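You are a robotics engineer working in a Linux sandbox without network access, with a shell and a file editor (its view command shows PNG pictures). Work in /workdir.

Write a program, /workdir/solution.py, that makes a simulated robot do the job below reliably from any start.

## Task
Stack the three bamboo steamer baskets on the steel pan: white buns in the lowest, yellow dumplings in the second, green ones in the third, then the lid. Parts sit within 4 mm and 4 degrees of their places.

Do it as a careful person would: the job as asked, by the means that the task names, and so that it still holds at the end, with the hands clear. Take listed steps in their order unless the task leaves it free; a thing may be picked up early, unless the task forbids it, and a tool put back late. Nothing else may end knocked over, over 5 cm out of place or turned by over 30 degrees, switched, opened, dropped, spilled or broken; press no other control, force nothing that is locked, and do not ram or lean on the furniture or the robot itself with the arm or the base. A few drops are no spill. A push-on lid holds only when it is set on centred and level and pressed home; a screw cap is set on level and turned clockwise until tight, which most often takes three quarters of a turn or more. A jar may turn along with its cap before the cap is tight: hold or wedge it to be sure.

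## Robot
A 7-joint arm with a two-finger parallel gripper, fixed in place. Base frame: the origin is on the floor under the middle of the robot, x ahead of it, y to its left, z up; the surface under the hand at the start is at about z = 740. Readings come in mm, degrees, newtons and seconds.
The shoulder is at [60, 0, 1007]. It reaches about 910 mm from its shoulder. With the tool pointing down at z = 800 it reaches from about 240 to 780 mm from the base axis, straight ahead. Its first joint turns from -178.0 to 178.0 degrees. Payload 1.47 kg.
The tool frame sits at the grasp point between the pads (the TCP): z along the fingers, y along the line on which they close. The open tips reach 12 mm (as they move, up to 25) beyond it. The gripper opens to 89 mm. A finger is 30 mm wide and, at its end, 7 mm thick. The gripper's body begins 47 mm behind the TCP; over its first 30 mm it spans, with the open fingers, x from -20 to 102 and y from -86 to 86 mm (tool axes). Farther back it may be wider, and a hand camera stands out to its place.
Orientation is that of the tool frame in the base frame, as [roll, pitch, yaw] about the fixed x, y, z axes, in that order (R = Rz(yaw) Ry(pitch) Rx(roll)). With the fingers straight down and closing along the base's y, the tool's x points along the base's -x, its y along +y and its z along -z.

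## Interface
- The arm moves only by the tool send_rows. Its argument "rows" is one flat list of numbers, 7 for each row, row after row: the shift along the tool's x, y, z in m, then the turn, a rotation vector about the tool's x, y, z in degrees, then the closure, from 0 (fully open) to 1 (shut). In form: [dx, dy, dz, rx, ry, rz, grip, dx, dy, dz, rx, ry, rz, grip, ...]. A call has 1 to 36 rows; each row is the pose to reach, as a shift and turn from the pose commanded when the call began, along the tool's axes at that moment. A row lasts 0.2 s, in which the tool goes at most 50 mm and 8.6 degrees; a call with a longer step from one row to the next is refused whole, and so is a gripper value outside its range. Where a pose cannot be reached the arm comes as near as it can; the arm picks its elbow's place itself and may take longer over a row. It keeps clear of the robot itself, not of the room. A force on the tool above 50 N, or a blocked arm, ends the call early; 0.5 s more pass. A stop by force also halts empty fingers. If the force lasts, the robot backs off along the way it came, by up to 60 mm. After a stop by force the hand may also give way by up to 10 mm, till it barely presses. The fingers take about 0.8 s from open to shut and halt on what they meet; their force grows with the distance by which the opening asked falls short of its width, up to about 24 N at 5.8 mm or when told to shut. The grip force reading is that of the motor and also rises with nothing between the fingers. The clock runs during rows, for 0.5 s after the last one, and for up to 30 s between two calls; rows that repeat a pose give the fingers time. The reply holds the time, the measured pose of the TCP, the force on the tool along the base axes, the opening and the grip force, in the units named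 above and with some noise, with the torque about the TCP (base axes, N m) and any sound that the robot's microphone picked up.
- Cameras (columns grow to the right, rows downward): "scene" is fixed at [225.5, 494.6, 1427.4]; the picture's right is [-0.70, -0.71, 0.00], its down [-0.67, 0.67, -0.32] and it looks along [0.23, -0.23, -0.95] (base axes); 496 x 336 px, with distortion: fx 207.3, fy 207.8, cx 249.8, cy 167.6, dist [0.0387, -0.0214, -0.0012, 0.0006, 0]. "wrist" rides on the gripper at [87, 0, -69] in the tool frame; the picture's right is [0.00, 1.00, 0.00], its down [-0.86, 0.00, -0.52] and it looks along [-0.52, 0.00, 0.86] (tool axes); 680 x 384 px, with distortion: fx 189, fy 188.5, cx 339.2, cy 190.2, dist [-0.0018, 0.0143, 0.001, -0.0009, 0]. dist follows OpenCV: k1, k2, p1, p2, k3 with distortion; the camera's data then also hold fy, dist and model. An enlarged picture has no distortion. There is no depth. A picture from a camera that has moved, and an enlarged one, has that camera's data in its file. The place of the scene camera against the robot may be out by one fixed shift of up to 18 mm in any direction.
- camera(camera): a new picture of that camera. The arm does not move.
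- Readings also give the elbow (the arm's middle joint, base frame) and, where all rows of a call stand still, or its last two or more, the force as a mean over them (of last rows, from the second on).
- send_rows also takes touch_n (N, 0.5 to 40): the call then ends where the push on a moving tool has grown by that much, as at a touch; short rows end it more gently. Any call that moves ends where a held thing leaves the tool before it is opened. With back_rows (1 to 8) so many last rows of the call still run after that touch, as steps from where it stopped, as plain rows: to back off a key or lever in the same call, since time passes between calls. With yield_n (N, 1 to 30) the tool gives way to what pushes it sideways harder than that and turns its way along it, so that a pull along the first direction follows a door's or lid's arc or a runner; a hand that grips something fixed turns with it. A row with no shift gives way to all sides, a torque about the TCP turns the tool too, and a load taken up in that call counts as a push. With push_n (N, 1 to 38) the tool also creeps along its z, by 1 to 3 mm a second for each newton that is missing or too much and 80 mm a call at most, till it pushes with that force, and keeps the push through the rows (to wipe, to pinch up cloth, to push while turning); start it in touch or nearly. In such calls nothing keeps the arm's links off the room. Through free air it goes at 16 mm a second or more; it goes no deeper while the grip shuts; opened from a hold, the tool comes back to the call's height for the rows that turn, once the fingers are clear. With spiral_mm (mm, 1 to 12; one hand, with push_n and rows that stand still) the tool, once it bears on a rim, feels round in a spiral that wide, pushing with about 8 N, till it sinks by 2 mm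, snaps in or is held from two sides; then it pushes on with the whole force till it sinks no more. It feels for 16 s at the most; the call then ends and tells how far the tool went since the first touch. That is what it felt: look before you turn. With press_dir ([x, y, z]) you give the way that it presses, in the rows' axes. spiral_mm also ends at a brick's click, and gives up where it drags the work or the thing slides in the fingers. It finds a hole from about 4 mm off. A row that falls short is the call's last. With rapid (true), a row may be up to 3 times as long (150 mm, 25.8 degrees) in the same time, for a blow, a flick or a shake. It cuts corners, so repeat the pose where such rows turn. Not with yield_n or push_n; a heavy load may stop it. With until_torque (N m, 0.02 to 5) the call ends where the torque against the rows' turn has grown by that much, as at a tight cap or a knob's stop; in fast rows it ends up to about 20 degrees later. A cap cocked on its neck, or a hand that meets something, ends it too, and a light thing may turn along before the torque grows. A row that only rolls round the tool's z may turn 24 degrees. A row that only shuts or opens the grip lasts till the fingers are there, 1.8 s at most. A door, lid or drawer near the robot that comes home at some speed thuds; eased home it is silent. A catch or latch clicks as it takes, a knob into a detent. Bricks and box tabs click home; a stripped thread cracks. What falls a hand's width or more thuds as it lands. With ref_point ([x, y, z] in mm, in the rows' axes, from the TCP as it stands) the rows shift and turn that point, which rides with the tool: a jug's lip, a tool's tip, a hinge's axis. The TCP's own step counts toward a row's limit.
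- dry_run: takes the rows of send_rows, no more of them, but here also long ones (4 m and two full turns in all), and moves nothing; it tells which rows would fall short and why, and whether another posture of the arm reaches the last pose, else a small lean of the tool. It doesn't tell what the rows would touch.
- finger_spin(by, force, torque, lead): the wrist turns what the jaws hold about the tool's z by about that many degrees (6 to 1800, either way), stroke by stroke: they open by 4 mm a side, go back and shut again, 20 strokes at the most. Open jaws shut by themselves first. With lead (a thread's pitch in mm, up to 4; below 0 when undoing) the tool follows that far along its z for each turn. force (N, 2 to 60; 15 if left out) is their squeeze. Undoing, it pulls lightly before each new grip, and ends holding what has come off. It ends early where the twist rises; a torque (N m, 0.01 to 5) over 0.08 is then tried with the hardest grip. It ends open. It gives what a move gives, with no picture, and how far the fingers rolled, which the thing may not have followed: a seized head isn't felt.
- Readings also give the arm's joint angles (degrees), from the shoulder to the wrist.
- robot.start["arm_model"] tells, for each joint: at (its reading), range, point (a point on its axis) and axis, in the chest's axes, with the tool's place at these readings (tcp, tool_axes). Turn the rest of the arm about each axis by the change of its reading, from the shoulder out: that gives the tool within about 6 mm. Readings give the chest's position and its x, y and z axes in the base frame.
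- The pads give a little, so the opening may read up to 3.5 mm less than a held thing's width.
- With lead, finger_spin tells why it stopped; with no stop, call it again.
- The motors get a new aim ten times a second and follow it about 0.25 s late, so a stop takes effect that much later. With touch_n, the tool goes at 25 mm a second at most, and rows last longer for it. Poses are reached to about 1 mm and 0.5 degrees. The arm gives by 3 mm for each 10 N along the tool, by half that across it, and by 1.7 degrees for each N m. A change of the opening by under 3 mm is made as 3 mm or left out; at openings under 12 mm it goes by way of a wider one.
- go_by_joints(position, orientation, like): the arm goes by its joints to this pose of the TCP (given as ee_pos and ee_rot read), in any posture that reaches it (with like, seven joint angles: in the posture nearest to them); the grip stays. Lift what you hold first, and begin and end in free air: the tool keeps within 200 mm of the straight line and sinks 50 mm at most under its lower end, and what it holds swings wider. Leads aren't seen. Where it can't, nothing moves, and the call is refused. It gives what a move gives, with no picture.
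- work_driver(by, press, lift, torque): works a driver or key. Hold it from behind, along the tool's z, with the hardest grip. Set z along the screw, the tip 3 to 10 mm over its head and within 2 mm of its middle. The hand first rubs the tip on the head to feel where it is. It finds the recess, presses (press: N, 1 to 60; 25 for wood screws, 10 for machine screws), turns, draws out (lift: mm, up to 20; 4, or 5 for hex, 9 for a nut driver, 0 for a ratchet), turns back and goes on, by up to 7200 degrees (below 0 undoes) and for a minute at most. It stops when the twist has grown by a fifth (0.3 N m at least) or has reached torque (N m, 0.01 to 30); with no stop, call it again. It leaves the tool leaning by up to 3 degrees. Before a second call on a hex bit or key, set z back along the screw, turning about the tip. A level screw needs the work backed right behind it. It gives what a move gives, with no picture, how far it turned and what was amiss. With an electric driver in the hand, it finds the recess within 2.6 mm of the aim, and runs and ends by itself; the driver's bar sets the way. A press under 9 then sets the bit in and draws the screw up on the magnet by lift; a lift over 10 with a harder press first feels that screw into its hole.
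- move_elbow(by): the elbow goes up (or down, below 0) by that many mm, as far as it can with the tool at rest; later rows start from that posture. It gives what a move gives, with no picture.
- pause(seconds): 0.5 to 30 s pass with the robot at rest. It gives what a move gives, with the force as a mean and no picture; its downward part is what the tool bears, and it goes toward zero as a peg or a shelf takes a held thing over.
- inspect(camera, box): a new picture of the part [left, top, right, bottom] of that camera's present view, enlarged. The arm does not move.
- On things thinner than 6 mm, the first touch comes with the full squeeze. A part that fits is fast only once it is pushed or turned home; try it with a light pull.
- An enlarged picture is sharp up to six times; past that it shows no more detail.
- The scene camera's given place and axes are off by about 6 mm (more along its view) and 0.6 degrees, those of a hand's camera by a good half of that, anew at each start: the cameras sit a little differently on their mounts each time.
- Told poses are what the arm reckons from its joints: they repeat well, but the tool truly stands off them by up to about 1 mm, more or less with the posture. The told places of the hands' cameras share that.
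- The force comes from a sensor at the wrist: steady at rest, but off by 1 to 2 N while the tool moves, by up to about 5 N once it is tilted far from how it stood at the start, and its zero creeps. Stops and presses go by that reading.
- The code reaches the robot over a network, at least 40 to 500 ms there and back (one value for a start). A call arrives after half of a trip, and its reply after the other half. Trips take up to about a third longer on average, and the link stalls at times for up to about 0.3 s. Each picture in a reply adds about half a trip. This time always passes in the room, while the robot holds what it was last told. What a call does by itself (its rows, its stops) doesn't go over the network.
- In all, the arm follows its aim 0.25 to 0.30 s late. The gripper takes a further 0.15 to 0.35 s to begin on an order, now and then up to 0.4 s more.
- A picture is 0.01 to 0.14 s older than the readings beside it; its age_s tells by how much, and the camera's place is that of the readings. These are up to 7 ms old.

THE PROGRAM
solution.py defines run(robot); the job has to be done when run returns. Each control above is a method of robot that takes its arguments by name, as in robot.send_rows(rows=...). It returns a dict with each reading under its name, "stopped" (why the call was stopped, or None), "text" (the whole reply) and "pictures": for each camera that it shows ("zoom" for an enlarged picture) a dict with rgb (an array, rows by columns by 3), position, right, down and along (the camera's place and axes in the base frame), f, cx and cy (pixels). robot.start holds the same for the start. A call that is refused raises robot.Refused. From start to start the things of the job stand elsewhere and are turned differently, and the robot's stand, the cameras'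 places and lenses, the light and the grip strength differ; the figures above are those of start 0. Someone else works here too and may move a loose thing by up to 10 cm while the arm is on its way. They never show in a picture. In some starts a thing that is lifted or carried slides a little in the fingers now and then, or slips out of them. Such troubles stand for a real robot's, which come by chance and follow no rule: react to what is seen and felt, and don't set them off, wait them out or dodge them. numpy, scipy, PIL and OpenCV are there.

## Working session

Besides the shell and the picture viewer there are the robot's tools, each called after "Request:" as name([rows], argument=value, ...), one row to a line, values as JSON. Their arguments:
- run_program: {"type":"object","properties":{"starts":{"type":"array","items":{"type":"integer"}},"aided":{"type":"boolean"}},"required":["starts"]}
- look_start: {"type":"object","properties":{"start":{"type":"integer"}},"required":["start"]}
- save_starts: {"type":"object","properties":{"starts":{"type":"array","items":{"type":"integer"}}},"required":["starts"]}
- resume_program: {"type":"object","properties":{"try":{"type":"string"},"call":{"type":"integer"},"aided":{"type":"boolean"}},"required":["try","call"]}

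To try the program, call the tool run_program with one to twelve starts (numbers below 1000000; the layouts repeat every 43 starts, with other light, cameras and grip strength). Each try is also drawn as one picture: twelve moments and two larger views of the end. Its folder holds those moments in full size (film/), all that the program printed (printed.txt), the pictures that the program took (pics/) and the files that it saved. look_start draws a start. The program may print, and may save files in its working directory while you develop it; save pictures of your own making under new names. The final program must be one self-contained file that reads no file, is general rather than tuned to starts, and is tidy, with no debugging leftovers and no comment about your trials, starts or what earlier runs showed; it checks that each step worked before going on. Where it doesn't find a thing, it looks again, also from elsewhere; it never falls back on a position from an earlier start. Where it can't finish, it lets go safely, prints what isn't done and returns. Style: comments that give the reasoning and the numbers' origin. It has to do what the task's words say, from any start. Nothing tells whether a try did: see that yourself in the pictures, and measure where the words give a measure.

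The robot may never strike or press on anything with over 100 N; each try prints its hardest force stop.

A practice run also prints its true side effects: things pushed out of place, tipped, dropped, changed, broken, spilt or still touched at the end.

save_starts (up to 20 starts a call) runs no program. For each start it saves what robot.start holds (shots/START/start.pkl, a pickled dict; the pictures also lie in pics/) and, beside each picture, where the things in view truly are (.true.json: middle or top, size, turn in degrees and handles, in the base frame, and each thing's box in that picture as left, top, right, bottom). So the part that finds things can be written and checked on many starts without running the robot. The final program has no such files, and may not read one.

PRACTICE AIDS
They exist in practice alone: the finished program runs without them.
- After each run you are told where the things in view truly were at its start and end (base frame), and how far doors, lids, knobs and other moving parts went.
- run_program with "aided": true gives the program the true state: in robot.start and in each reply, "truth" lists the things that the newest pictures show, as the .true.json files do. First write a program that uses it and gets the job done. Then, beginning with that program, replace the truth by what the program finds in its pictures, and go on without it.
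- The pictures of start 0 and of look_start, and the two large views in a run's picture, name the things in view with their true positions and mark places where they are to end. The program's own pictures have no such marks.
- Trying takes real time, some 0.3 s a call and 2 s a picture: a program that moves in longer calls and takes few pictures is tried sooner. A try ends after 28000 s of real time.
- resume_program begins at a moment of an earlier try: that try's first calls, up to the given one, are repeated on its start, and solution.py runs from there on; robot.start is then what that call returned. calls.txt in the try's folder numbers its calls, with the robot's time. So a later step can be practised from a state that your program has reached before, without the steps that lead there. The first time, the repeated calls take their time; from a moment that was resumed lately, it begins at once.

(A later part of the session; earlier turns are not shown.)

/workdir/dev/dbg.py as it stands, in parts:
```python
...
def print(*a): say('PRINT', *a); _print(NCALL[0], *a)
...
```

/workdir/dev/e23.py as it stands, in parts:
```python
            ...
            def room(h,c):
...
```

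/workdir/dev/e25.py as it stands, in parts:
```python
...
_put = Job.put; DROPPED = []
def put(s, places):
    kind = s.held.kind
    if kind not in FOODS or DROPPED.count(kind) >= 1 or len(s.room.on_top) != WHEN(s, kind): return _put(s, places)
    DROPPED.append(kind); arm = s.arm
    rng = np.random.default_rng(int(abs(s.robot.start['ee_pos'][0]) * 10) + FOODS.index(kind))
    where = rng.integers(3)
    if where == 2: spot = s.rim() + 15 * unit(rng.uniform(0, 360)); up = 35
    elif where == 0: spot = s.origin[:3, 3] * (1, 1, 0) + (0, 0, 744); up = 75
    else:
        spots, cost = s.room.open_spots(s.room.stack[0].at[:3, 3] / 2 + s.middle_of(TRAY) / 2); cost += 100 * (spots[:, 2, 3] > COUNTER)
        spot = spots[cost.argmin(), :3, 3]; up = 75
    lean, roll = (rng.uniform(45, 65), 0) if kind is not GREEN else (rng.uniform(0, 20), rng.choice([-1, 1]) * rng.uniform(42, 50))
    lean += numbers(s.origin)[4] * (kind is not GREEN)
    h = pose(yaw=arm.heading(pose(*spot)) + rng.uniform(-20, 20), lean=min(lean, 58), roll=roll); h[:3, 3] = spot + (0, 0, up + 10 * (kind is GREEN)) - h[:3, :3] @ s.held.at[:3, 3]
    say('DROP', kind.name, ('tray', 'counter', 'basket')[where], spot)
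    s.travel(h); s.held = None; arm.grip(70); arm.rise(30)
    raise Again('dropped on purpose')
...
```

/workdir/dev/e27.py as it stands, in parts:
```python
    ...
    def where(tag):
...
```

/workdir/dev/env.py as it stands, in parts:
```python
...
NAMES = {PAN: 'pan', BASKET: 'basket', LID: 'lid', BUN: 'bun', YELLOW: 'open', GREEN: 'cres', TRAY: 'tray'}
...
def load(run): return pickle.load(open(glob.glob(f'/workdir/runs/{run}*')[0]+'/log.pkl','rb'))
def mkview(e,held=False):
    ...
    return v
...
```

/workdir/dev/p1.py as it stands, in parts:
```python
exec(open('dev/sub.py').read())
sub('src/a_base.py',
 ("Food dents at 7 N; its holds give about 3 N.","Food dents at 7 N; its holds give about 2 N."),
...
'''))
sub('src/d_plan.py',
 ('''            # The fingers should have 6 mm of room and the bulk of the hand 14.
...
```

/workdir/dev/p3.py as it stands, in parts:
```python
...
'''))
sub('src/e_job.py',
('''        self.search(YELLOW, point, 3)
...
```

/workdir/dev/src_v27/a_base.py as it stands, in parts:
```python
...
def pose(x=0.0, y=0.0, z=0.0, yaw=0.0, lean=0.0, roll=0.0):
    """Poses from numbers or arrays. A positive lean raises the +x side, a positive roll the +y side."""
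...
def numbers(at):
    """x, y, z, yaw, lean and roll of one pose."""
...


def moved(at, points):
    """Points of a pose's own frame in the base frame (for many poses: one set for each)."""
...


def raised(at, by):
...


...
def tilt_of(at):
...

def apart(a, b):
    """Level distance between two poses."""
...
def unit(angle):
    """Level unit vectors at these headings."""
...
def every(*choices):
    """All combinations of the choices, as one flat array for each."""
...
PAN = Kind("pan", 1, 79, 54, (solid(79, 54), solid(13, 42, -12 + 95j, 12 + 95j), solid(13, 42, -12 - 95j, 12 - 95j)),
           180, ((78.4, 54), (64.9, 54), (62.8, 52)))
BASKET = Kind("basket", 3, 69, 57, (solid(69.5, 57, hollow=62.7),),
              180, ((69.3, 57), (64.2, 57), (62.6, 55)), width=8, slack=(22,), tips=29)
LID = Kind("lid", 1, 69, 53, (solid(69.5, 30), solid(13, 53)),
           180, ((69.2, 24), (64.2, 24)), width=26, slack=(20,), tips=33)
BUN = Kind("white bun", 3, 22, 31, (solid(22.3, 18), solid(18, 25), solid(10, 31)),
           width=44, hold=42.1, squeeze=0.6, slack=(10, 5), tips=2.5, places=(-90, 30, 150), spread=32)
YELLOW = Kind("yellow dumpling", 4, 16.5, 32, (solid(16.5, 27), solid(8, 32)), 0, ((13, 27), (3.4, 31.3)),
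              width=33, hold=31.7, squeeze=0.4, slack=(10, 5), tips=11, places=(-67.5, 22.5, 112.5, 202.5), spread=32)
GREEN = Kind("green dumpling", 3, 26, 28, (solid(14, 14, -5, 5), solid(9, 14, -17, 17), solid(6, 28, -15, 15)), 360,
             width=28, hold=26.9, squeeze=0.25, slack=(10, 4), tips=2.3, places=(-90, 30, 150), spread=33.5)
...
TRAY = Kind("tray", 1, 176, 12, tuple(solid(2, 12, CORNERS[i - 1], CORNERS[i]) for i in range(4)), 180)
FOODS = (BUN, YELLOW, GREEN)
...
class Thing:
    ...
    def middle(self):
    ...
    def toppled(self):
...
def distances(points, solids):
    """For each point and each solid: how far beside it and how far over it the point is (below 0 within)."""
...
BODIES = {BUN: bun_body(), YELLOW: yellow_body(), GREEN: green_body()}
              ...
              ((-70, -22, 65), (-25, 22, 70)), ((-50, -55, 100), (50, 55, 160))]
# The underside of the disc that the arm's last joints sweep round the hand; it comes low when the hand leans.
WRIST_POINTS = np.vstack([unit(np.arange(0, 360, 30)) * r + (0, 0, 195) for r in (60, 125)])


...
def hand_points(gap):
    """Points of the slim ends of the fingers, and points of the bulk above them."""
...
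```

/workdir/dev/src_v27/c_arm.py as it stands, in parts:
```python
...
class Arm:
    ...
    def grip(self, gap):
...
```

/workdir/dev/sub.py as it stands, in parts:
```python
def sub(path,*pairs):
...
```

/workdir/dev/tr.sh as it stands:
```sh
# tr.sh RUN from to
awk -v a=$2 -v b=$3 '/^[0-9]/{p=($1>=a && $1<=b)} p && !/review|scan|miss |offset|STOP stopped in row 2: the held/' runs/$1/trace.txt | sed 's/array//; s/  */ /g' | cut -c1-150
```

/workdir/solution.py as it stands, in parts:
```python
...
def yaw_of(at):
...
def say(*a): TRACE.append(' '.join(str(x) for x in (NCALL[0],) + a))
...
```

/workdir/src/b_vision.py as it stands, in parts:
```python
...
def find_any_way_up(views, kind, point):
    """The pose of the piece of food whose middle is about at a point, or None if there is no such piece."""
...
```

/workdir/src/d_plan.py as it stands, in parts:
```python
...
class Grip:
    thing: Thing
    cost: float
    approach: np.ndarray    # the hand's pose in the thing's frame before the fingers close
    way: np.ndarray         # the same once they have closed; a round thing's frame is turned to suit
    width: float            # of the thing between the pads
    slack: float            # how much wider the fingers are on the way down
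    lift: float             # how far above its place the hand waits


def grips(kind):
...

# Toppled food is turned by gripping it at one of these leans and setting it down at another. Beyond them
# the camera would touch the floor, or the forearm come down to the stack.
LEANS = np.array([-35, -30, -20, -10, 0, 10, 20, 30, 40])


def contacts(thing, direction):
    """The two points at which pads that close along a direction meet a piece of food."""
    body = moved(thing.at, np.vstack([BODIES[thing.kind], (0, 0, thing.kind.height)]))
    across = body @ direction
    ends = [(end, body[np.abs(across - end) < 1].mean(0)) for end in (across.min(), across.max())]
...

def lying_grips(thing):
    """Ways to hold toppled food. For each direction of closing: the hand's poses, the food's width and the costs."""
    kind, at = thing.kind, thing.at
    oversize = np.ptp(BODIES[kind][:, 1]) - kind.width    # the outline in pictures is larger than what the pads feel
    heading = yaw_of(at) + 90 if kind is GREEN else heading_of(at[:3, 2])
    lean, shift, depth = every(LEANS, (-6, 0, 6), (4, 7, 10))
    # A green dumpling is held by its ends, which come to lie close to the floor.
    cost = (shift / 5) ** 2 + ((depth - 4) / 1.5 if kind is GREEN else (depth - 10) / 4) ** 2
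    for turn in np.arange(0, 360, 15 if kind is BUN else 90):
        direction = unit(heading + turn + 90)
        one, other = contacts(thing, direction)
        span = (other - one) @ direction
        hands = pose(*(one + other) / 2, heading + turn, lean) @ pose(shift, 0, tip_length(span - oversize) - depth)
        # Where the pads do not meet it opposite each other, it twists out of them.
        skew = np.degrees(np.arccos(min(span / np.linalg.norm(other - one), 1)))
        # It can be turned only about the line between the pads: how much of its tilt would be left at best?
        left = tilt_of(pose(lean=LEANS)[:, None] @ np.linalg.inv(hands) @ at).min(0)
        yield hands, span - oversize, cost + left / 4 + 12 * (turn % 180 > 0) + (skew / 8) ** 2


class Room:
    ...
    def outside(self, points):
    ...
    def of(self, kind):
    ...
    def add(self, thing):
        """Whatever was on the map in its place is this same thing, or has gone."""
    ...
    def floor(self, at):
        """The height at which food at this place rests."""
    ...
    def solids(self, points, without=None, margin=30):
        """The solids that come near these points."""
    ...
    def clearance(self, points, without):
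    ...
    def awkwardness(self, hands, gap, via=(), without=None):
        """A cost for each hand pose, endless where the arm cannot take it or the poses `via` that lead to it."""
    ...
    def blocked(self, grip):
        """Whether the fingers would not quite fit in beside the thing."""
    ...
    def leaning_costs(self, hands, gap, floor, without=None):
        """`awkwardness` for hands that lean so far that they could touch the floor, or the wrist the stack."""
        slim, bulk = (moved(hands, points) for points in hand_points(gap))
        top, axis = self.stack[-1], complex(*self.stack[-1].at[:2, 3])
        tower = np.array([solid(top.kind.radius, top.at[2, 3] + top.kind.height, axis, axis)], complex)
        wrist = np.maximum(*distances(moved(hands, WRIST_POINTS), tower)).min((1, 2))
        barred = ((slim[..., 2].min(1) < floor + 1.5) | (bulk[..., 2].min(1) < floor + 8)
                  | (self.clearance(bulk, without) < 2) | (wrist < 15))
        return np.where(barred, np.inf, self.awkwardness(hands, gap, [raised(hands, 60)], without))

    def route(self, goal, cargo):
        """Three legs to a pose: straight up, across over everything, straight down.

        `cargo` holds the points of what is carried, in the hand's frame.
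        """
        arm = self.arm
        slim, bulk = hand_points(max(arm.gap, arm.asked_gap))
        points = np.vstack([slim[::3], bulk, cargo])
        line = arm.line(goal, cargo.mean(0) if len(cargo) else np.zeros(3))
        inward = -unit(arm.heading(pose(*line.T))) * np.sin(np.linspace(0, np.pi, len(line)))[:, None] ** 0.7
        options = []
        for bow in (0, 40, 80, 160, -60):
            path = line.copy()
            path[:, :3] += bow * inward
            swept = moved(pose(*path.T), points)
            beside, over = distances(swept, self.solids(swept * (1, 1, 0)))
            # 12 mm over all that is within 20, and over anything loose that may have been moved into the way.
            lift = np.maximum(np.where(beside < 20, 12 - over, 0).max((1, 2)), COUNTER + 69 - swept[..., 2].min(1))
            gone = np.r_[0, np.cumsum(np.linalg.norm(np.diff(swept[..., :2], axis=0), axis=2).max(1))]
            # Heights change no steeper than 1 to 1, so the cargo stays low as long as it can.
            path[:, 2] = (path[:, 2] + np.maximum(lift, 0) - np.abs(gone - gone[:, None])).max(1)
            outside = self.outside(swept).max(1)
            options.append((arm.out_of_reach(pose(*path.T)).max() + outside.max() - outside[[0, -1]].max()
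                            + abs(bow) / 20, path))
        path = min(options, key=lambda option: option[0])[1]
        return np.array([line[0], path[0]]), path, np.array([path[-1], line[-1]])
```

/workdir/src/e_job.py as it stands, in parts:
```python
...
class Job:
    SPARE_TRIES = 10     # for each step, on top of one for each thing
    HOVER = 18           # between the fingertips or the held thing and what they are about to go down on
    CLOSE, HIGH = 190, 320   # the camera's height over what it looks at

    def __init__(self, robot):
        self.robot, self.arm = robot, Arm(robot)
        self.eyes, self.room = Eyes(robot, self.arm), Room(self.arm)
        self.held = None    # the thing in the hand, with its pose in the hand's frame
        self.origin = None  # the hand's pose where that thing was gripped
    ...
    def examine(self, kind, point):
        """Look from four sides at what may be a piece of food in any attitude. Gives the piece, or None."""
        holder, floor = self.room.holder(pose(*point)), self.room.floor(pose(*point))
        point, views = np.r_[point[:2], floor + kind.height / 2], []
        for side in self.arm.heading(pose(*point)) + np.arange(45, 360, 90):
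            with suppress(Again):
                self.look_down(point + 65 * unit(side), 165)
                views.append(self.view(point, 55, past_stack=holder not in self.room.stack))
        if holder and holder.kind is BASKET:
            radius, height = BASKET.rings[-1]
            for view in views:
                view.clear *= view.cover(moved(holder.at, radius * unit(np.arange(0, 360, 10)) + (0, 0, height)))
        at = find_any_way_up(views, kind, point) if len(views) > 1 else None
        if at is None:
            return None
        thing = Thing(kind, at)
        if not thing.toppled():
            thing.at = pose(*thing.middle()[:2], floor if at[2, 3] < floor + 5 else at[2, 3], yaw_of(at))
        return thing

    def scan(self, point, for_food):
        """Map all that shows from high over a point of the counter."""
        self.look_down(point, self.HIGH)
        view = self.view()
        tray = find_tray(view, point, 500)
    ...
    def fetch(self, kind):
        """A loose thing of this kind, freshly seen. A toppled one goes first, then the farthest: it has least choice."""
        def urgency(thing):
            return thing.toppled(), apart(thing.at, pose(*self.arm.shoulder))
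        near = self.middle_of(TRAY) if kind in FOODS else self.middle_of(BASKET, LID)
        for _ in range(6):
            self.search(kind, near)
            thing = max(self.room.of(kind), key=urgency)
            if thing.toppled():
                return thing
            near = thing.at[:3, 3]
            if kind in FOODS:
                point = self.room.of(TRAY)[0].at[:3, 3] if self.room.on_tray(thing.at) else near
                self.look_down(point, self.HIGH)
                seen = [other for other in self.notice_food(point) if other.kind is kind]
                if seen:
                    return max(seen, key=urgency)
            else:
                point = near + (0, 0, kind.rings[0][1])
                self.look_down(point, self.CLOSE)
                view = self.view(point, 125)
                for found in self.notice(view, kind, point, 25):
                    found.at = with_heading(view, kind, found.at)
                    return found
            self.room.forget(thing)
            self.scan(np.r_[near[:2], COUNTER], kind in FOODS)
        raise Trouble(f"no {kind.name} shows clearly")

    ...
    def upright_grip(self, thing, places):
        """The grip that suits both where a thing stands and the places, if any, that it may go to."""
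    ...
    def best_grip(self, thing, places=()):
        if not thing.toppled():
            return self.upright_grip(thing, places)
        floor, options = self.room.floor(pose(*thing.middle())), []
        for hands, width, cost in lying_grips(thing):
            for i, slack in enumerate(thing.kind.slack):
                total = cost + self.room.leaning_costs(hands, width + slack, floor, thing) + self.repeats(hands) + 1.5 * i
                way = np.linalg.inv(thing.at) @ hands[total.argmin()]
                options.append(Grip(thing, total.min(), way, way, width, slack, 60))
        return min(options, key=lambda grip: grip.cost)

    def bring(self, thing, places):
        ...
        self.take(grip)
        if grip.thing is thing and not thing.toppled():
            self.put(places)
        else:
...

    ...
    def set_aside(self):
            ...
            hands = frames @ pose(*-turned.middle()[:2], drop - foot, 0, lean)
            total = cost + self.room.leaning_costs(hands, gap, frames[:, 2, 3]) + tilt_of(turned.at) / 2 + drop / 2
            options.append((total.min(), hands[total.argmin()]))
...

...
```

```bash
cd /workdir && for r in 059 061; do for d in runs/${r}_start*; do echo $d; grep -A3 "release tilt" $d/trace.txt | grep "release tilt\|NEW" | awk '/release/{printf "\n  %s rel %s", $1, $NF} /NEW/{printf " -> %s %s", $3, $NF}'; echo; done; done; sh dev/tr.sh 061_start31 350 520 | grep -v "pinch\|STOP"
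```

```text
runs/059_start19

  151 rel 120.9/125 -> pork 125
  191 rel 110.5/125
  233 rel 106.6/125 -> pork 125
  266 rel 120.1/125
  292 rel 120.3/125
  341 rel 84.3/87 -> pork 87
  403 rel 78.5/87
  459 rel 78.1/87
  509 rel 67.7/2 -> pork 0
runs/059_start23

  170 rel 126.6/130 -> pork 125
  259 rel 59.4/30 -> pork 0
  381 rel 50.8/33 -> open 0
runs/059_start31

  239 rel 78.1/80 -> open 90
  265 rel 30.8/12 -> open 0
runs/059_start32

  360 rel 100.3/45 -> crescent 0
runs/059_start49

  266 rel 59.8/74 -> open 90
  292 rel 31.8/159
  319 rel 117.6/86 -> open 90
  346 rel 51.7/48 -> open 90
  372 rel 92.9/89 -> open 90
  398 rel 50.7/54
  424 rel 103.5/87
  450 rel 80.6/82 -> open 90
  476 rel 59.1/64 -> open 90
  509 rel 82.9/82
  543 rel 80.8/82 -> open 90
  576 rel 94.1/89
  602 rel 90.8/86
runs/059_start50

  269 rel 50.9/38 -> open 0
  480 rel 122.3/119 -> crescent 119
  507 rel 87.4/72
  533 rel 107.5/119
  559 rel 97.5/118 -> crescent 119
  611 rel 137.5/117
  637 rel 97.0/118
  663 rel 107.5/119
runs/061_start19

  224 rel 45.8/0
runs/061_start23

  175 rel 128.0/0 -> pork 127
  208 rel 100.8/107 -> pork 125
  257 rel 54.1/60 -> pork 0
  355 rel 35.5/41 -> open 0
  540 rel 76.9/79 -> crescent 119
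runs/061_start31

  469 rel 59.4/0
  499 rel 69.8/72 -> crescent 0
runs/061_start32

  231 rel 93.0/89
  263 rel 42.1/47 -> open 90
  289 rel 50.7/50
  323 rel 30.8/30 -> open 0
  499 rel 78.6/79 -> crescent 119
  526 rel 49.0/49 -> crescent 119
  553 rel 58.6/59 -> crescent 119
  607 rel 69.0/68 -> crescent 119
  660 rel 79.2/79 -> crescent 119
  713 rel 88.2/88
  740 rel 68.5/69
  767 rel 58.3/59 -> crescent 119
runs/061_start49

  301 rel 56.1/55 -> open 90
  329 rel 27.8/48 -> open 90
  364 rel 82.8/82 -> open 90
  392 rel 18.5/25 -> open 0
runs/061_start50

  264 rel 41.2/49 -> open 90
  303 rel 17.1/31 -> open 0
  486 rel 81.3/81 -> crescent 119
  513 rel 47.8/48 -> crescent 0
350 PRINT green dumpling: dropped on purpose; trying again
355 fetch cres [ 70.4 451.5 744. 88.8] err [ 2.4 -1.5 5. ] yaw 178.8 tilt 0.0/120
355 grip cost 37.1 
359 down short -0.5 [0.3, 0.6, 0.5] [ 69.2 447.6 772.4 92.5 5.9 -3.7] tw 4 st 346 xy 0.8
365 took cres [ 69. 447.5 772.9 92.5 5.9 -3.7] tw 4 st 346 gap 27.4 F 0.7 width 28.0
366 PRINT green dumpling: stopped in row 3: the held thing left the tool; the commanded pose is now the measured one; trying again
367 PRINT Putting it back: it is not in the fingers
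372 fetch cres [ 70.6 452.5 744. 91.4] err [ 3.6 -0.5 5. ] yaw 178.4 tilt 0.0/120
380 examine [ 70.6 452.5 758. ] (([ 66.9, 452.8, 754.5]), 'err [-0.1 -0.2 1.5] yaw 0.2 tilt 119.2/120')
380 grip cost 14.6 
382 down short -1.0 [-0.1, 0.3, 0.1] [ 68.2 453.5 780.1 -176.7 -35.2 -0.1] tw 94 st 390 xy 0.6
388 took cres [ 68.2 453.6 780.3 -176.7 -35.2 -0.1] tw 94 st 390 gap 48.5 F 1.0 width 50.5
388 PRINT Standing a green dumpling on a free spot first.
389 PRINT green dumpling: stopped in row 3: the held thing left the tool; the commanded pose is now the measured one; trying again
390 hold 48.5 0.9 err [-1.2 -0.5 0.9] yaw 1.5 tilt 119.3/120
392 down short 0.3 [0.2, 0.2, 0.1] [ 68.8 454. 780.6 -176.7 -35.2 -0.1] tw 94 st 390 xy 0.7
399 fetch cres [ 70.9 451.7 744. 91.1] err [ 2.9 -0.3 5. ] yaw 179.1 tilt 0.0/120
407 examine [ 70.9 451.7 758. ] (([ 67.1, 451.9, 754.6]), 'err [-0.9 -0.1 1.6] yaw 0.4 tilt 119.4/120')
407 grip cost 15.2 
409 down short -0.7 [0.1, 0.2, 0.4] [ 66.3 452.6 779.9 2.6 40. -0.2] tw -87 st 398 xy 0.3
415 took cres [ 66.3 452.6 780.1 2.6 40. -0.2] tw -87 st 398 gap 49.2 F 1.2 width 50.5
415 PRINT Standing a green dumpling on a free spot first.
416 PRINT green dumpling: stopped in row 3: the held thing left the tool; the commanded pose is now the measured one; trying again
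417 hold 48.8 0.0 err [-0.5 0.8 38.7] yaw 1.4 tilt 119.4/120
421 down short 2.4 touch [0.3, -0.1, 0.0] [ 67.1 453. 782.5 2.6 40. -0.2] tw -87 st 398 xy 0.9
427 fetch cres [ 73.7 452.1 744. 87.7] err [ 2.7 -0.9 5. ] yaw 178.7 tilt 0.0/120
435 examine [ 73.7 452.1 758. ] (([ 70.1, 452.6, 754.4]), 'err [-0.9 -0.4 1.4] yaw -0.2 tilt 119.5/120')
435 grip cost 16.6 
437 down short -0.8 [0.3, 0.1, 0.2] [ 71.9 453.1 780.7 -1.1 30.3 -0. ] tw -90 st 394 xy 0.7
443 took cres [ 71.9 453.1 780.9 -1.1 30.3 -0. ] tw -90 st 394 gap 48.5 F 1.2 width 50.5
443 PRINT Standing a green dumpling on a free spot first.
444 PRINT green dumpling: stopped in row 12: the held thing left the tool; the commanded pose is now the measured one; trying again
445 PRINT Putting it back: it is not in the fingers
450 fetch cres [ 82.2 450.7 744. 90.4] err [ 3.2 -1.3 5. ] yaw 178.4 tilt 0.0/120
458 examine [ 82.2 450.7 758. ] (([ 78.8, 451.5, 754.6]), 'err [-0.2 -0.5 1.6] yaw -0.1 tilt 119.3/120')
458 grip cost 16.7 
460 down short -1.2 [-0.1, 0.0, 0.1] [ 85.4 452.3 780.8 -178.2 -20.1 -0.1] tw 95 st 377 xy 0.7
467 took cres [ 85.5 452.4 781.1 -178.3 -20.1 -0.2] tw 95 st 377 gap 49.6 F 1.1 width 50.5
467 PRINT Standing a green dumpling on a free spot first.
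469 down short -0.0 [-0.1, -0.5, 0.0] [174.6 484.4 773.1 76.8 39.9 -0.1] tw 0 st 296 xy 0.4
469 release tilt 59 err [ 9.1 100.2 7.7] yaw -179.9 tilt 59.4/0
473 HOME [108.5, -17.0, 4.4, 119.7, 1.4, 77.2, -67.7] [-97.2, 359.2, 1055.8]
480 fetch cres [ 83.4 449.8 744. 89.1] err [ 3.4 -1.2 5. ] yaw 179.1 tilt 0.0/120
488 examine [ 83.4 449.8 758. ] (([ 79.4, 450.5, 754.6]), 'err [-0.6 -0.5 1.6] yaw 0.0 tilt 119.5/120')
488 grip cost 18.1 
490 down short -0.7 [0.1, -0.1, 0.0] [ 85.7 451.3 781.3 0.1 19.9 -0.1] tw -87 st 380 xy 0.4
497 took cres [ 84.8 450.9 780.8 0. 19.9 -0. ] tw -87 st 379 gap 49.6 F 0.4 width 50.4
497 PRINT Standing a green dumpling on a free spot first.
499 down short -0.2 [-0.2, -0.5, -0.3] [164.7 533.7 774.1 79.1 -29.8 0.1] tw 0 st 601 xy 0.6
499 release tilt 70 err [-0.1 0.5 1.3] yaw 0.5 tilt 69.8/72
500 NEW crescent dumpling [165.0, 533.0, 758.0] yaw -9.0 tilt 0
508 fetch cres [165.7 533.7 744. -7.8] err [0.7 0.7 0. ] yaw 1.2 tilt 0.0/0
516 examine [165.7 533.7 758. ] (([165.5, 533.3, 758. ]), 'err [0.5 0.3 0. ] yaw 0.2 tilt 0.0/0')
516 grip cost 8.1 
520 down short -0.9 [-0.1, -0.5, 0.0] [165.7 533.7 770.2 171.3 -0. 0. ] tw 92 st 468 xy 0.4
```

```bash
cd /workdir && cp -r src dev/src_v28 && cat dev/sub.py && cat dev/t43.py && awk '/^(17[0-9]|24[0-9]) /{p=1} /^(18[0-9]|25[0-9]) /{p=0} p' runs/061_start19/trace.txt | cut -c1-200; awk '/^(55[0-9]) /{p=1} /^(56[0-9]) /{p=0} p' runs/061_start23/trace.txt | cut -c1-200; sh dev/tr.sh 061_start23 505 540
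```

```text
def sub(path,*pairs):
    s=open(path).read()
    for a,b in pairs:
        assert s.count(a)==1,(path,a,s.count(a))
        s=s.replace(a,b)
    open(path,'w').write(s)
exec(open('dev/env.py').read())
for run in sys.argv[1:]:
  L=load(run); groups=[]
  for i,e in enumerate(L):
    if 'examine' in e['who']:
        if groups and groups[-1][-1][0]==i-1 and len(groups[-1])<4: groups[-1].append((i,e))
        else: groups.append([(i,e)])
  for g in groups:
    E=[e for _,e in g]; p=E[0]['args'][0]; T=[t for e in E for t in e['truth'] if t['name'].split()[-1] in('bun','dumpling')]
    t=min(T,key=lambda t:np.linalg.norm(p-t['centre'])); kind=[k for k in FOODS if NAMES[k] in t['name']][0]
    if kind is not YELLOW: continue
    views=[mkview(e) for e in E]
    at=find_any_way_up(views,kind,p); flip=at@pose(z=30,lean=180)
    print(run,E[-1]['call'],t['tilt'],t['yaw'],'fit %.0f heading %.0f'%(tilt_of(at),heading_of(at[:3,2])),np.array([pink_miss(v,at) for v in views])*100,np.array([pink_miss(v,flip) for v in views])*100)
179 examine [411.8 403.3 812.5] (array([412. , 399.4, 818.1]), 'err [-1.   0.4 -0.9] yaw 0.0 tilt 87.1/82')
179 review bun top err [0.1 0.  0.5] yaw 0.5 tilt 0.0/0 
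     miss bun 2.3 rad 1.2 tan -1.0 dz 0.0 turn 0.0 pan 0.8 err [-0.1  0.1  0.5] yaw 0.0 tilt 0.0/0 
     miss bun 4.4 rad 1.9 tan 2.8 dz 0.0 turn 0.0 pan 0.8 err [-0.5  0.3  0.5] yaw 0.0 tilt 0.0/0 
     miss bun 27.4 rad -6.0 tan 26.3 dz 20.3 turn 0.0 pan 0.8 err [-1.   0.4 -0.9] yaw 0.0 tilt 87.1/82
179 grip cost 100.7 BLOCKED
247 examine [417.8 402.8 812.5] (array([416.1, 399.3, 817.1]), 'err [ 0.1 -0.7  0.1] yaw 0.0 tilt 106.5/113')
247 review bun top err [0.1 0.5 0.5] yaw -0.5 tilt 0.0/0 
     miss bun 2.8 rad 1.6 tan -1.4 dz 0.0 turn 0.0 pan 0.8 err [-0.2  0.2  0.5] yaw 0.0 tilt 0.0/0 
     miss bun 6.1 rad 1.2 tan 5.0 dz 0.0 turn 0.0 pan 0.8 err [-0.3  0.2  0.5] yaw 0.0 tilt 0.0/0 
     miss bun 32.3 rad -13.1 tan 28.9 dz 24.5 turn 0.0 pan 0.8 err [ 0.1 -0.7  0.1] yaw 0.0 tilt 106.5/113
247 grip cost 121.7 BLOCKED
553 examine [225.4 433.7 754. ] (array([229.2, 434.2, 752.2]), 'err [ 0.2  0.2 -0.8] yaw -0.5 tilt 119.0/119')
553 scan [209.4 416.7 740. ] [('lid', 343, 205), ('tray', 221, 427), ('cres', 185, 313), ('cres', 220, 426)]
555 review cres top err [-0.7 -0.8  0.5] yaw -0.1 tilt 0.0/0 
     miss cres 11.1 rad 8.0 tan 4.0 dz 0.0 turn 11.1 pan 1.2 err [-0.   0.5  0. ] yaw -0.2 tilt 0.0/0
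555 grip cost 82.2 BLOCKED
559   down short 35.6 touch [0.4, 0.1, 0.4] [457.3 308.3 957.7   3.7   0.2  -0.2] tw -34 st 470 xy 0.4
559 PRINT green dumpling: the fingers met something on the way down; trying again
508 pinch True asked 26.9 27.0 0.2
508 took cres [119.2 366.4 770.8 -34.3 -0.1 -0.1] tw -115 st 296 gap 27.0 F 0.2 width 28.0
508 DROP green dumpling basket [463.9 334.9 941. ]
510 NEW crescent dumpling [454.0, 352.0, 904.0] yaw 31.0 tilt 119
511 PRINT green dumpling: dropped on purpose; trying again
522 examine [449.5 312.9 909. ] (([452., 310., 909.]), 'err [ 0. -1. 0.] yaw -1.0 tilt 0.0/0')
530 examine [455.5 349.9 909. ] (([453.4, 351.3, 904. ]), 'err [-0.6 -0.7 -0. ] yaw 0.4 tilt 116.6/119')
530 grip cost 105.0 BLOCKED
532 down short -0.5 [0.4, 0.6, 0.1] [455.7 348.4 923.5 121.7 -0.2 0. ] tw 80 st 480 xy 0.5
538 pinch True asked 49.3 49.0 1.2
538 took cres [455.7 348.4 923.7 121.7 -0.2 -0.1] tw 80 st 480 gap 49.0 F 1.2 width 50.4
538 PRINT Standing a green dumpling on a free spot first.
540 down short 0.7 [0.9, 0.8, -1.0] [208.9 417.2 773.8 39.3 39.7 0.1] tw -31 st 261 xy 0.7
540 release tilt 77 err [-1.2 -1. -0. ] yaw -0.5 tilt 76.9/79
```

```bash
cd /workdir && python3 - <<'E'
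exec(open('dev/sub.py').read())
sub('src/a_base.py',
("""# The underside of the disc that the arm's last joints sweep round the hand; it comes low when the hand leans.
WRIST_POINTS = np.vstack([unit(np.arange(0, 360, 30)) * r + (0, 0, 195) for r in (60, 125)])
""","""# The underside of the disc that the arm's last joints sweep round the hand, and their top. Both swing far out,
# and the disc comes low, when the hand leans.
WRIST_POINTS = np.vstack([unit(np.arange(0, 360, 20)) * r + (0, 0, 195) for r in (60, 95, 125)])
WRIST_TOP = np.array([[0, 0, 330]])
"""))
sub('src/d_plan.py',
("""# Toppled food is turned by gripping it at one of these leans and setting it down at another. Beyond them
# the camera would touch the floor, or the forearm come down to the stack.
LEANS = np.array([-35, -30, -20, -10, 0, 10, 20, 30, 40])
""","""# Toppled food is turned by gripping it at one of these leans and setting it down at another. Beyond them
# the camera, or the box opposite it, would touch the floor.
LEANS = np.array([-35, -30, -20, -10, 0, 10, 20, 30, 40, 50])


def tilt_cost(tilt):
    \"\"\"A cost for letting food go at a tilt. It rights itself from up to about 40 degrees, or else needs another grip.\"\"\"
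    return tilt / 4 + 15 * np.clip((tilt - 30) / 20, 0, 1)
"""),
("every(LEANS, (-6, 0, 6), (4, 7, 10))","every(LEANS, (-12, -6, 0, 6, 12), (4, 7, 10))"),
("cost + left / 4 + 12","cost + tilt_cost(left) + 12"),
("""        wrist = np.maximum(*distances(moved(hands, WRIST_POINTS), tower)).min((1, 2))
        barred = ((slim[..., 2].min(1) < floor + 1.5) | (bulk[..., 2].min(1) < floor + 8)
                  | (self.clearance(bulk, without) < 2) | (wrist < 15))
        return np.where(barred, np.inf, self.awkwardness(hands, gap, [raised(hands, 60)], without))
""","""        wrist = moved(hands, WRIST_POINTS)
        barred = ((slim[..., 2].min(1) < floor + 1.5) | (bulk[..., 2].min(1) < floor + 8)
                  | (self.clearance(bulk, without) < 2) | (self.clearance(wrist, without) < 10)
                  | (np.maximum(*distances(wrist, tower)).min((1, 2)) < 25))
        cost = self.awkwardness(hands, gap, [raised(hands, 60)], without)
        return np.where(barred, np.inf, cost + (self.outside(moved(hands, WRIST_TOP))[:, 0] / 25) ** 2)
"""),
("""            swept = moved(pose(*path.T), points)
            beside, over = distances(swept, self.solids(swept * (1, 1, 0)))
""","""            swept = moved(pose(*path.T), np.vstack([points, WRIST_POINTS]))
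            beside, over = distances(swept, self.solids(swept * (1, 1, 0)))
"""),
("outside = self.outside(swept).max(1)","outside = self.outside(swept[:, :len(points)]).max(1)"),
)
sub('src/e_job.py',
("+ tilt_of(turned.at) / 2 + drop / 2","+ tilt_cost(tilt_of(turned.at)) + drop / 2"),
)
E
cat > dev/t44.py <<'E'
# Monte Carlo: a piece lies anywhere in the top basket; is there an unblocked grip?
exec(open('dev/env.py').read())
class R: pass
def mkjob(n):
    r=R(); r.start=pickle.load(open(f'shots/{n}/start.pkl','rb')); j=Job(r)
    import json
    T=json.load(open(glob.glob(f'shots/{n}/pics/*scene.true.json')[0]))
    T=T if isinstance(T,list) else [v for v in T.values() if isinstance(v,list)][0]
    return j,T
if __name__=='__main__':
    j,T=mkjob(19); print(T[0])
E
python3 dev/t44.py; ls shots/19 shots/19/pics
```

```text
{'name': 'steel steamer pan', 'centre': [454.0, 419.0, 767.0], 'size': [158.0, 214.0, 54.0], 'yaw': -7.0, 'tilt': 0, 'foot_top_z': [740.0, 794.0], 'box': [145, 163, 205, 236]}
shots/19:
pics
start.pkl

shots/19/pics:
000_scene.json
000_scene.png
000_scene.true.json
000_wrist.json
000_wrist.png
000_wrist.true.json
```

```bash
cd /workdir && python3 - <<'E'
exec(open('dev/sub.py').read())
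sub('src/e_job.py',
("""        if not thing.toppled():
            return self.upright_grip(thing, places)
        floor, options = self.room.floor(pose(*thing.middle())), []
        for hands, width, cost in lying_grips(thing):
""","""        \"\"\"The usual grip for a thing that stands free. For food that is toppled or hemmed in, any that there is room for.\"\"\"
        options = [] if thing.toppled() else [self.upright_grip(thing, places)]
        if options and not (thing.kind in FOODS and self.room.blocked(options[0])):
            return options[0]
        floor = self.room.floor(pose(*thing.middle()))
        for hands, width, cost in rescue_grips(thing):
"""))
sub('src/d_plan.py',("def lying_grips(thing):\n    \"\"\"Ways to hold toppled food.","def rescue_grips(thing):\n    \"\"\"Ways to hold food in any attitude."))
E
cat > dev/t44.py <<'E'
# Monte Carlo: a piece lies anywhere in the top basket; is there an unblocked grip?
exec(open('dev/env.py').read())
import json
class R: pass
def mkjob(n):
    r=R(); r.start=pickle.load(open(f'shots/{n}/start.pkl','rb')); j=Job(r)
    T=json.load(open(glob.glob(f'shots/{n}/pics/*scene.true.json')[0]))
    T=T if isinstance(T,list) else [v for v in T.values() if isinstance(v,list)][0]
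    for t in T:
        for k in (PAN,TRAY,LID,BASKET):
            if NAMES[k] in t['name']: j.room.add(Thing(k,pose(*t['centre'][:2],740,t['yaw'])))
    return j,T
TILTS={BUN:(0,87,125,148),YELLOW:(0,90,90,159),GREEN:(0,119,-119,0)}
def scene(seed):
    rng=np.random.default_rng(seed); n=rng.integers(0,20); j,T=mkjob(n); room=j.room
    kind=FOODS[seed%3]; pan=room.of(PAN)[0]; room.loose.remove(pan); room.stack=[pan]
    for i in range(seed%3+1):
        b=room.of(BASKET)
        if b: room.loose.remove(b[0])
        room.stack.append(Thing(BASKET,j.seat(BASKET)))
    seat=j.seat(kind); places=list(kind.places); rng.shuffle(places); m=rng.integers(0,kind.count)
    room.on_top=[Thing(kind,seat@pose(*kind.spread*unit(p),p+90*(kind is GREEN))) for p in places[:m]]
    while True:
        tilt=rng.choice(TILTS[kind]); t=Thing(kind,pose(yaw=rng.uniform(0,360),roll=tilt))
        foot=moved(t.at,BODIES[kind])[:,2].min()
        t.at=pose(*(seat[:2,3]+np.sqrt(rng.uniform())*50*unit(rng.uniform(0,360))[:2]-t.middle()[:2]),seat[2,3]-foot)@t.at
        if room.clearance(moved(t.at,BODIES[kind])[None],None)[0]>-1: break
    room.on_top.append(t)
    return j,t,places[m:],tilt,m
def one(seed):
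    j,t,places,tilt,m=scene(seed); room=j.room; t0=time.time()
    g=j.best_grip(t,places); b=room.blocked(g); ob=None
    if b:
        ob=[room.blocked(j.best_grip(o)) for o in room.on_top[:-1] if np.linalg.norm(o.middle()-t.middle())<70]
    h=t.at@g.approach; cl=room.clearance(moved(h,hand_points(g.width+g.slack)[0])[None],t)[0]
    return '%d %s tilt %d r %.0f n %d cost %.0f lean %.0f w %.0f cl %.1f %s %s %.1fs'%(seed,NAMES[t.kind],tilt,apart(pose(*t.middle()),j.seat(t.kind)),m,g.cost,numbers(h)[4],g.width,cl,'BLOCKED'*bool(b),'STUCK'*bool(b and all(ob)),time.time()-t0)
if __name__=='__main__':
    from multiprocessing import Pool
    out=Pool(4).map(one,range(int(sys.argv[1])))
    print('\n'.join(o for o in out if 'BLOCKED' in o)); print(sum('BLOCKED' in o for o in out),sum('STUCK' in o for o in out),len(out)); print('\n'.join(out[:6]))
E
nproc; OMP_NUM_THREADS=1 python3 dev/t44.py 120
```

```text
2
2 cres tilt 119 r 39 n 0 cost 134 lean -35 w 50 cl -2.8 BLOCKED STUCK 0.2s
5 cres tilt 119 r 12 n 2 cost 181 lean 30 w 50 cl -3.4 BLOCKED  1.7s
7 open tilt 159 r 37 n 2 cost 155 lean 30 w 38 cl -1.9 BLOCKED  4.2s
14 cres tilt -119 r 32 n 1 cost 132 lean -0 w 50 cl -2.2 BLOCKED  0.5s
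16 open tilt 90 r 31 n 3 cost 62 lean -20 w 33 cl -0.3 BLOCKED  9.9s
22 open tilt 90 r 32 n 3 cost 93 lean -0 w 32 cl -0.1 BLOCKED  4.9s
26 cres tilt 119 r 45 n 0 cost 134 lean -0 w 50 cl -2.2 BLOCKED STUCK 0.2s
28 open tilt 90 r 36 n 3 cost 85 lean -10 w 33 cl -1.3 BLOCKED  9.7s
30 bun tilt 87 r 40 n 1 cost 92 lean -30 w 43 cl -1.0 BLOCKED STUCK 6.7s
32 cres tilt 119 r 41 n 1 cost 144 lean -10 w 50 cl -2.4 BLOCKED STUCK 0.4s
41 cres tilt 0 r 39 n 2 cost 101 lean -6 w 28 cl -1.2 BLOCKED  0.5s
44 cres tilt 0 r 41 n 1 cost 93 lean -0 w 28 cl -1.7 BLOCKED STUCK 0.4s
47 cres tilt 0 r 36 n 1 cost inf lean -6 w 28 cl -3.3 BLOCKED  0.3s
49 open tilt 90 r 40 n 0 cost 105 lean 20 w 32 cl -0.2 BLOCKED STUCK 0.2s
50 cres tilt 119 r 17 n 2 cost 184 lean 40 w 50 cl -1.9 BLOCKED  1.2s
53 cres tilt 0 r 14 n 2 cost 74 lean 6 w 28 cl -0.5 BLOCKED  0.8s
59 cres tilt -119 r 40 n 2 cost 102 lean -35 w 50 cl -1.8 BLOCKED STUCK 0.6s
62 cres tilt 0 r 42 n 2 cost 117 lean -0 w 50 cl -2.8 BLOCKED  0.6s
68 cres tilt 119 r 16 n 2 cost 108 lean -0 w 31 cl -0.4 BLOCKED  1.7s
74 cres tilt 0 r 38 n 1 cost 113 lean 10 w 28 cl -2.0 BLOCKED  0.5s
76 open tilt 159 r 28 n 2 cost 93 lean -0 w 33 cl -0.5 BLOCKED  6.2s
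82 open tilt 90 r 39 n 3 cost 150 lean 30 w 33 cl -2.6 BLOCKED  6.3s
84 bun tilt 87 r 40 n 2 cost 63 lean 50 w 44 cl -0.6 BLOCKED  5.4s
89 cres tilt -119 r 37 n 2 cost 139 lean -0 w 50 cl -1.8 BLOCKED  0.5s
97 open tilt 159 r 40 n 2 cost 143 lean -0 w 38 cl -1.3 BLOCKED  7.1s
101 cres tilt 0 r 30 n 1 cost 117 lean -0 w 28 cl -1.6 BLOCKED  0.3s
119 cres tilt 0 r 6 n 2 cost 195 lean -0 w 28 cl -4.7 BLOCKED  0.4s
27 7 120
0 bun tilt 125 r 37 n 0 cost 42 lean -10 w 44 cl 2.6   1.5s
1 open tilt 0 r 28 n 0 cost 1 lean -5 w 33 cl 9.0   4.1s
2 cres tilt 119 r 39 n 0 cost 134 lean -35 w 50 cl -2.8 BLOCKED STUCK 0.2s
3 bun tilt 148 r 15 n 0 cost 37 lean -20 w 44 cl 5.3   1.5s
4 open tilt 90 r 35 n 3 cost 61 lean -0 w 32 cl 0.9   0.3s
5 cres tilt 119 r 12 n 2 cost 181 lean 30 w 50 cl -3.4 BLOCKED  1.7s
```

```bash
cd /workdir && cat > dev/t45.py <<'E'
exec(open('dev/env.py').read())
for run in sys.argv[1:]:
  L=load(run); groups=[]
  for i,e in enumerate(L):
    if 'examine' in e['who']:
        if groups and groups[-1][-1][0]==i-1 and len(groups[-1])<4: groups[-1].append((i,e))
        else: groups.append([(i,e)])
  seen=set()
  for g in groups:
    E=[e for _,e in g]; p=E[0]['args'][0]; T=[t for e in E for t in e['truth'] if t['name'].split()[-1] in('bun','dumpling')]
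    if not T: continue
    t=min(T,key=lambda t:np.linalg.norm(p-t['centre'])); kind=[k for k in FOODS if NAMES[k] in t['name']][0]
    if np.linalg.norm(p-t['centre'])>20 or (kind,t['tilt']//5) in seen: continue
    seen.add((kind,t['tilt']//5))
    at=find_any_way_up([mkview(e) for e in E],kind,p)
    if at is None: continue
    floor=t['foot_top_z'][0]; foot=moved(at,BODIES[kind])[:,2].min(); ez=Thing(kind,at).middle()[2]-t['centre'][2]
    print(run,E[-1]['call'],NAMES[kind],t['tilt'],'fit %.0f'%tilt_of(at),'floor',p[2]-kind.height/2,'foot-floor %.1f'%(foot-p[2]+kind.height/2),'ez %.1f'%ez, 'centre',t['centre'][2])
E
python3 dev/t45.py 061_start19 061_start23 061_start31 061_start32 061_start49 061_start50 059_start19 059_start23 059_start50
```

```text
061_start19 179 bun 82 fit 87 floor 797.0 foot-floor -2.1 ez -1.0 centre 819.0
061_start19 247 bun 113 fit 107 floor 797.0 foot-floor -1.3 ez 0.1 centre 817.0
061_start19 311 bun 116 fit 107 floor 797.0 foot-floor -1.1 ez 0.3 centre 817.0
061_start19 345 bun 120 fit 117 floor 797.0 foot-floor -2.0 ez -0.8 centre 816.0
061_start19 360 bun 125 fit 120 floor 797.0 foot-floor -2.1 ez 0.8 centre 814.0
061_start23 139 bun 148 fit 141 floor 797.0 foot-floor -2.5 ez -1.1 centre 813.0
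061_start23 198 bun 125 fit 118 floor 797.0 foot-floor -3.4 ez -0.3 centre 814.0
061_start23 337 open 90 fit 91 floor 846.0 foot-floor -0.7 ez -0.1 centre 862.0
061_start23 522 cres 0 fit 4 floor 895.0 foot-floor -0.7 ez 0.2 centre 909.0
061_start23 530 cres 119 fit 117 floor 895.0 foot-floor -1.0 ez -0.0 centre 904.0
061_start31 380 cres 120 fit 119 floor 744.0 foot-floor 0.2 ez 1.5 centre 753.0
061_start31 516 cres 0 fit 1 floor 744.0 foot-floor 0.6 ez 0.9 centre 758.0
061_start32 219 open 90 fit 94 floor 740.0 foot-floor -1.2 ez 0.1 centre 756.0
061_start32 488 cres 119 fit 119 floor 744.0 foot-floor -1.0 ez -0.3 centre 753.0
061_start49 290 open 90 fit 91 floor 846.0 foot-floor -0.6 ez 0.1 centre 862.0
061_start50 246 open 90 fit 91 floor 744.0 foot-floor -0.2 ez 0.7 centre 760.0
061_start50 476 cres 119 fit 121 floor 895.0 foot-floor -1.4 ez -1.0 centre 904.0
059_start19 117 bun 148 fit 141 floor 740.0 foot-floor -2.0 ez -0.5 centre 756.0
059_start19 164 bun 125 fit 120 floor 740.0 foot-floor -2.6 ez 0.4 centre 757.0
059_start19 354 bun 87 fit 88 floor 744.0 foot-floor -3.2 ez -1.1 centre 765.0
059_start19 643 bun 71 fit 76 floor 797.0 foot-floor -0.7 ez -0.7 centre 821.0
059_start23 151 bun 148 fit 141 floor 797.0 foot-floor -2.3 ez -0.9 centre 813.0
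059_start23 186 bun 125 fit 119 floor 744.0 foot-floor -3.5 ez -0.5 centre 761.0
059_start23 355 open 90 fit 91 floor 846.0 foot-floor -0.6 ez -0.0 centre 862.0
059_start23 562 cres 0 fit 5 floor 895.0 foot-floor -0.9 ez 0.0 centre 909.0
059_start23 570 cres 119 fit 118 floor 895.0 foot-floor -1.4 ez -0.6 centre 904.0
059_start50 258 open 90 fit 91 floor 744.0 foot-floor -0.2 ez 0.5 centre 760.0
059_start50 468 cres 119 fit 122 floor 895.0 foot-floor -0.5 ez -0.4 centre 904.0
```

```bash
cd /workdir && python3 - <<'E'
exec(open('dev/sub.py').read())
sub('src/e_job.py',
("""        thing = Thing(kind, at)
        if not thing.toppled():
            thing.at = pose(*thing.middle()[:2], floor if at[2, 3] < floor + 5 else at[2, 3], yaw_of(at))
        return thing
""","""        thing = Thing(kind, at)
        # The floor's height is known better than pictures tell it. The outline is 1 to 2 mm larger than the piece.
        hovers = moved(at, BODIES[kind])[:, 2].min() + 1 + (kind is BUN) - floor
        if not thing.toppled():
            thing.at = pose(*thing.middle()[:2], floor if at[2, 3] < floor + 5 else at[2, 3], yaw_of(at))
        elif abs(hovers) < 2.5:
            thing.at = raised(at, -hovers)
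        return thing
"""),
("        if grip.thing is thing and not thing.toppled():\n","        if grip.thing is thing and not grip.rescue:\n"),
("options.append(Grip(thing, total.min(), way, way, width, slack, 60))","options.append(Grip(thing, total.min(), way, way, width, slack, 60, rescue=True))"),
("""        if thing.toppled():
            # Whatever comes""","""        if grip.rescue:
            # Whatever comes"""),
("SPARE_TRIES = 10 ","SPARE_TRIES = 14 "),
)
sub('src/d_plan.py',("    lift: float             # how far above its place the hand waits\n","    lift: float             # how far above its place the hand waits\n    rescue: bool = False    # it only serves to get the thing out or upright\n"))
sub('dev/e25.py',("    say('DROP'","""    if not np.isfinite(s.room.leaning_costs(h[None], 50, 740)[0]):
        for dy in (20, -20, 40, -40, 60, -60, 90, -90, 120, -120):
            g = pose(*spot) @ pose(yaw=dy) @ pose(*-spot) @ h
            if np.isfinite(s.room.leaning_costs(g[None], 50, 740)[0]): h = g; break
        else: return _put(s, places)
    say('DROP'"""),("s.held = None; arm.grip(70)","s.held = None; s.deeper = 1.0; arm.grip(70)"))
E
sh dev/mk.sh; cat dev/e25.py >> solution.py
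```

```text
1789 solution.py
```

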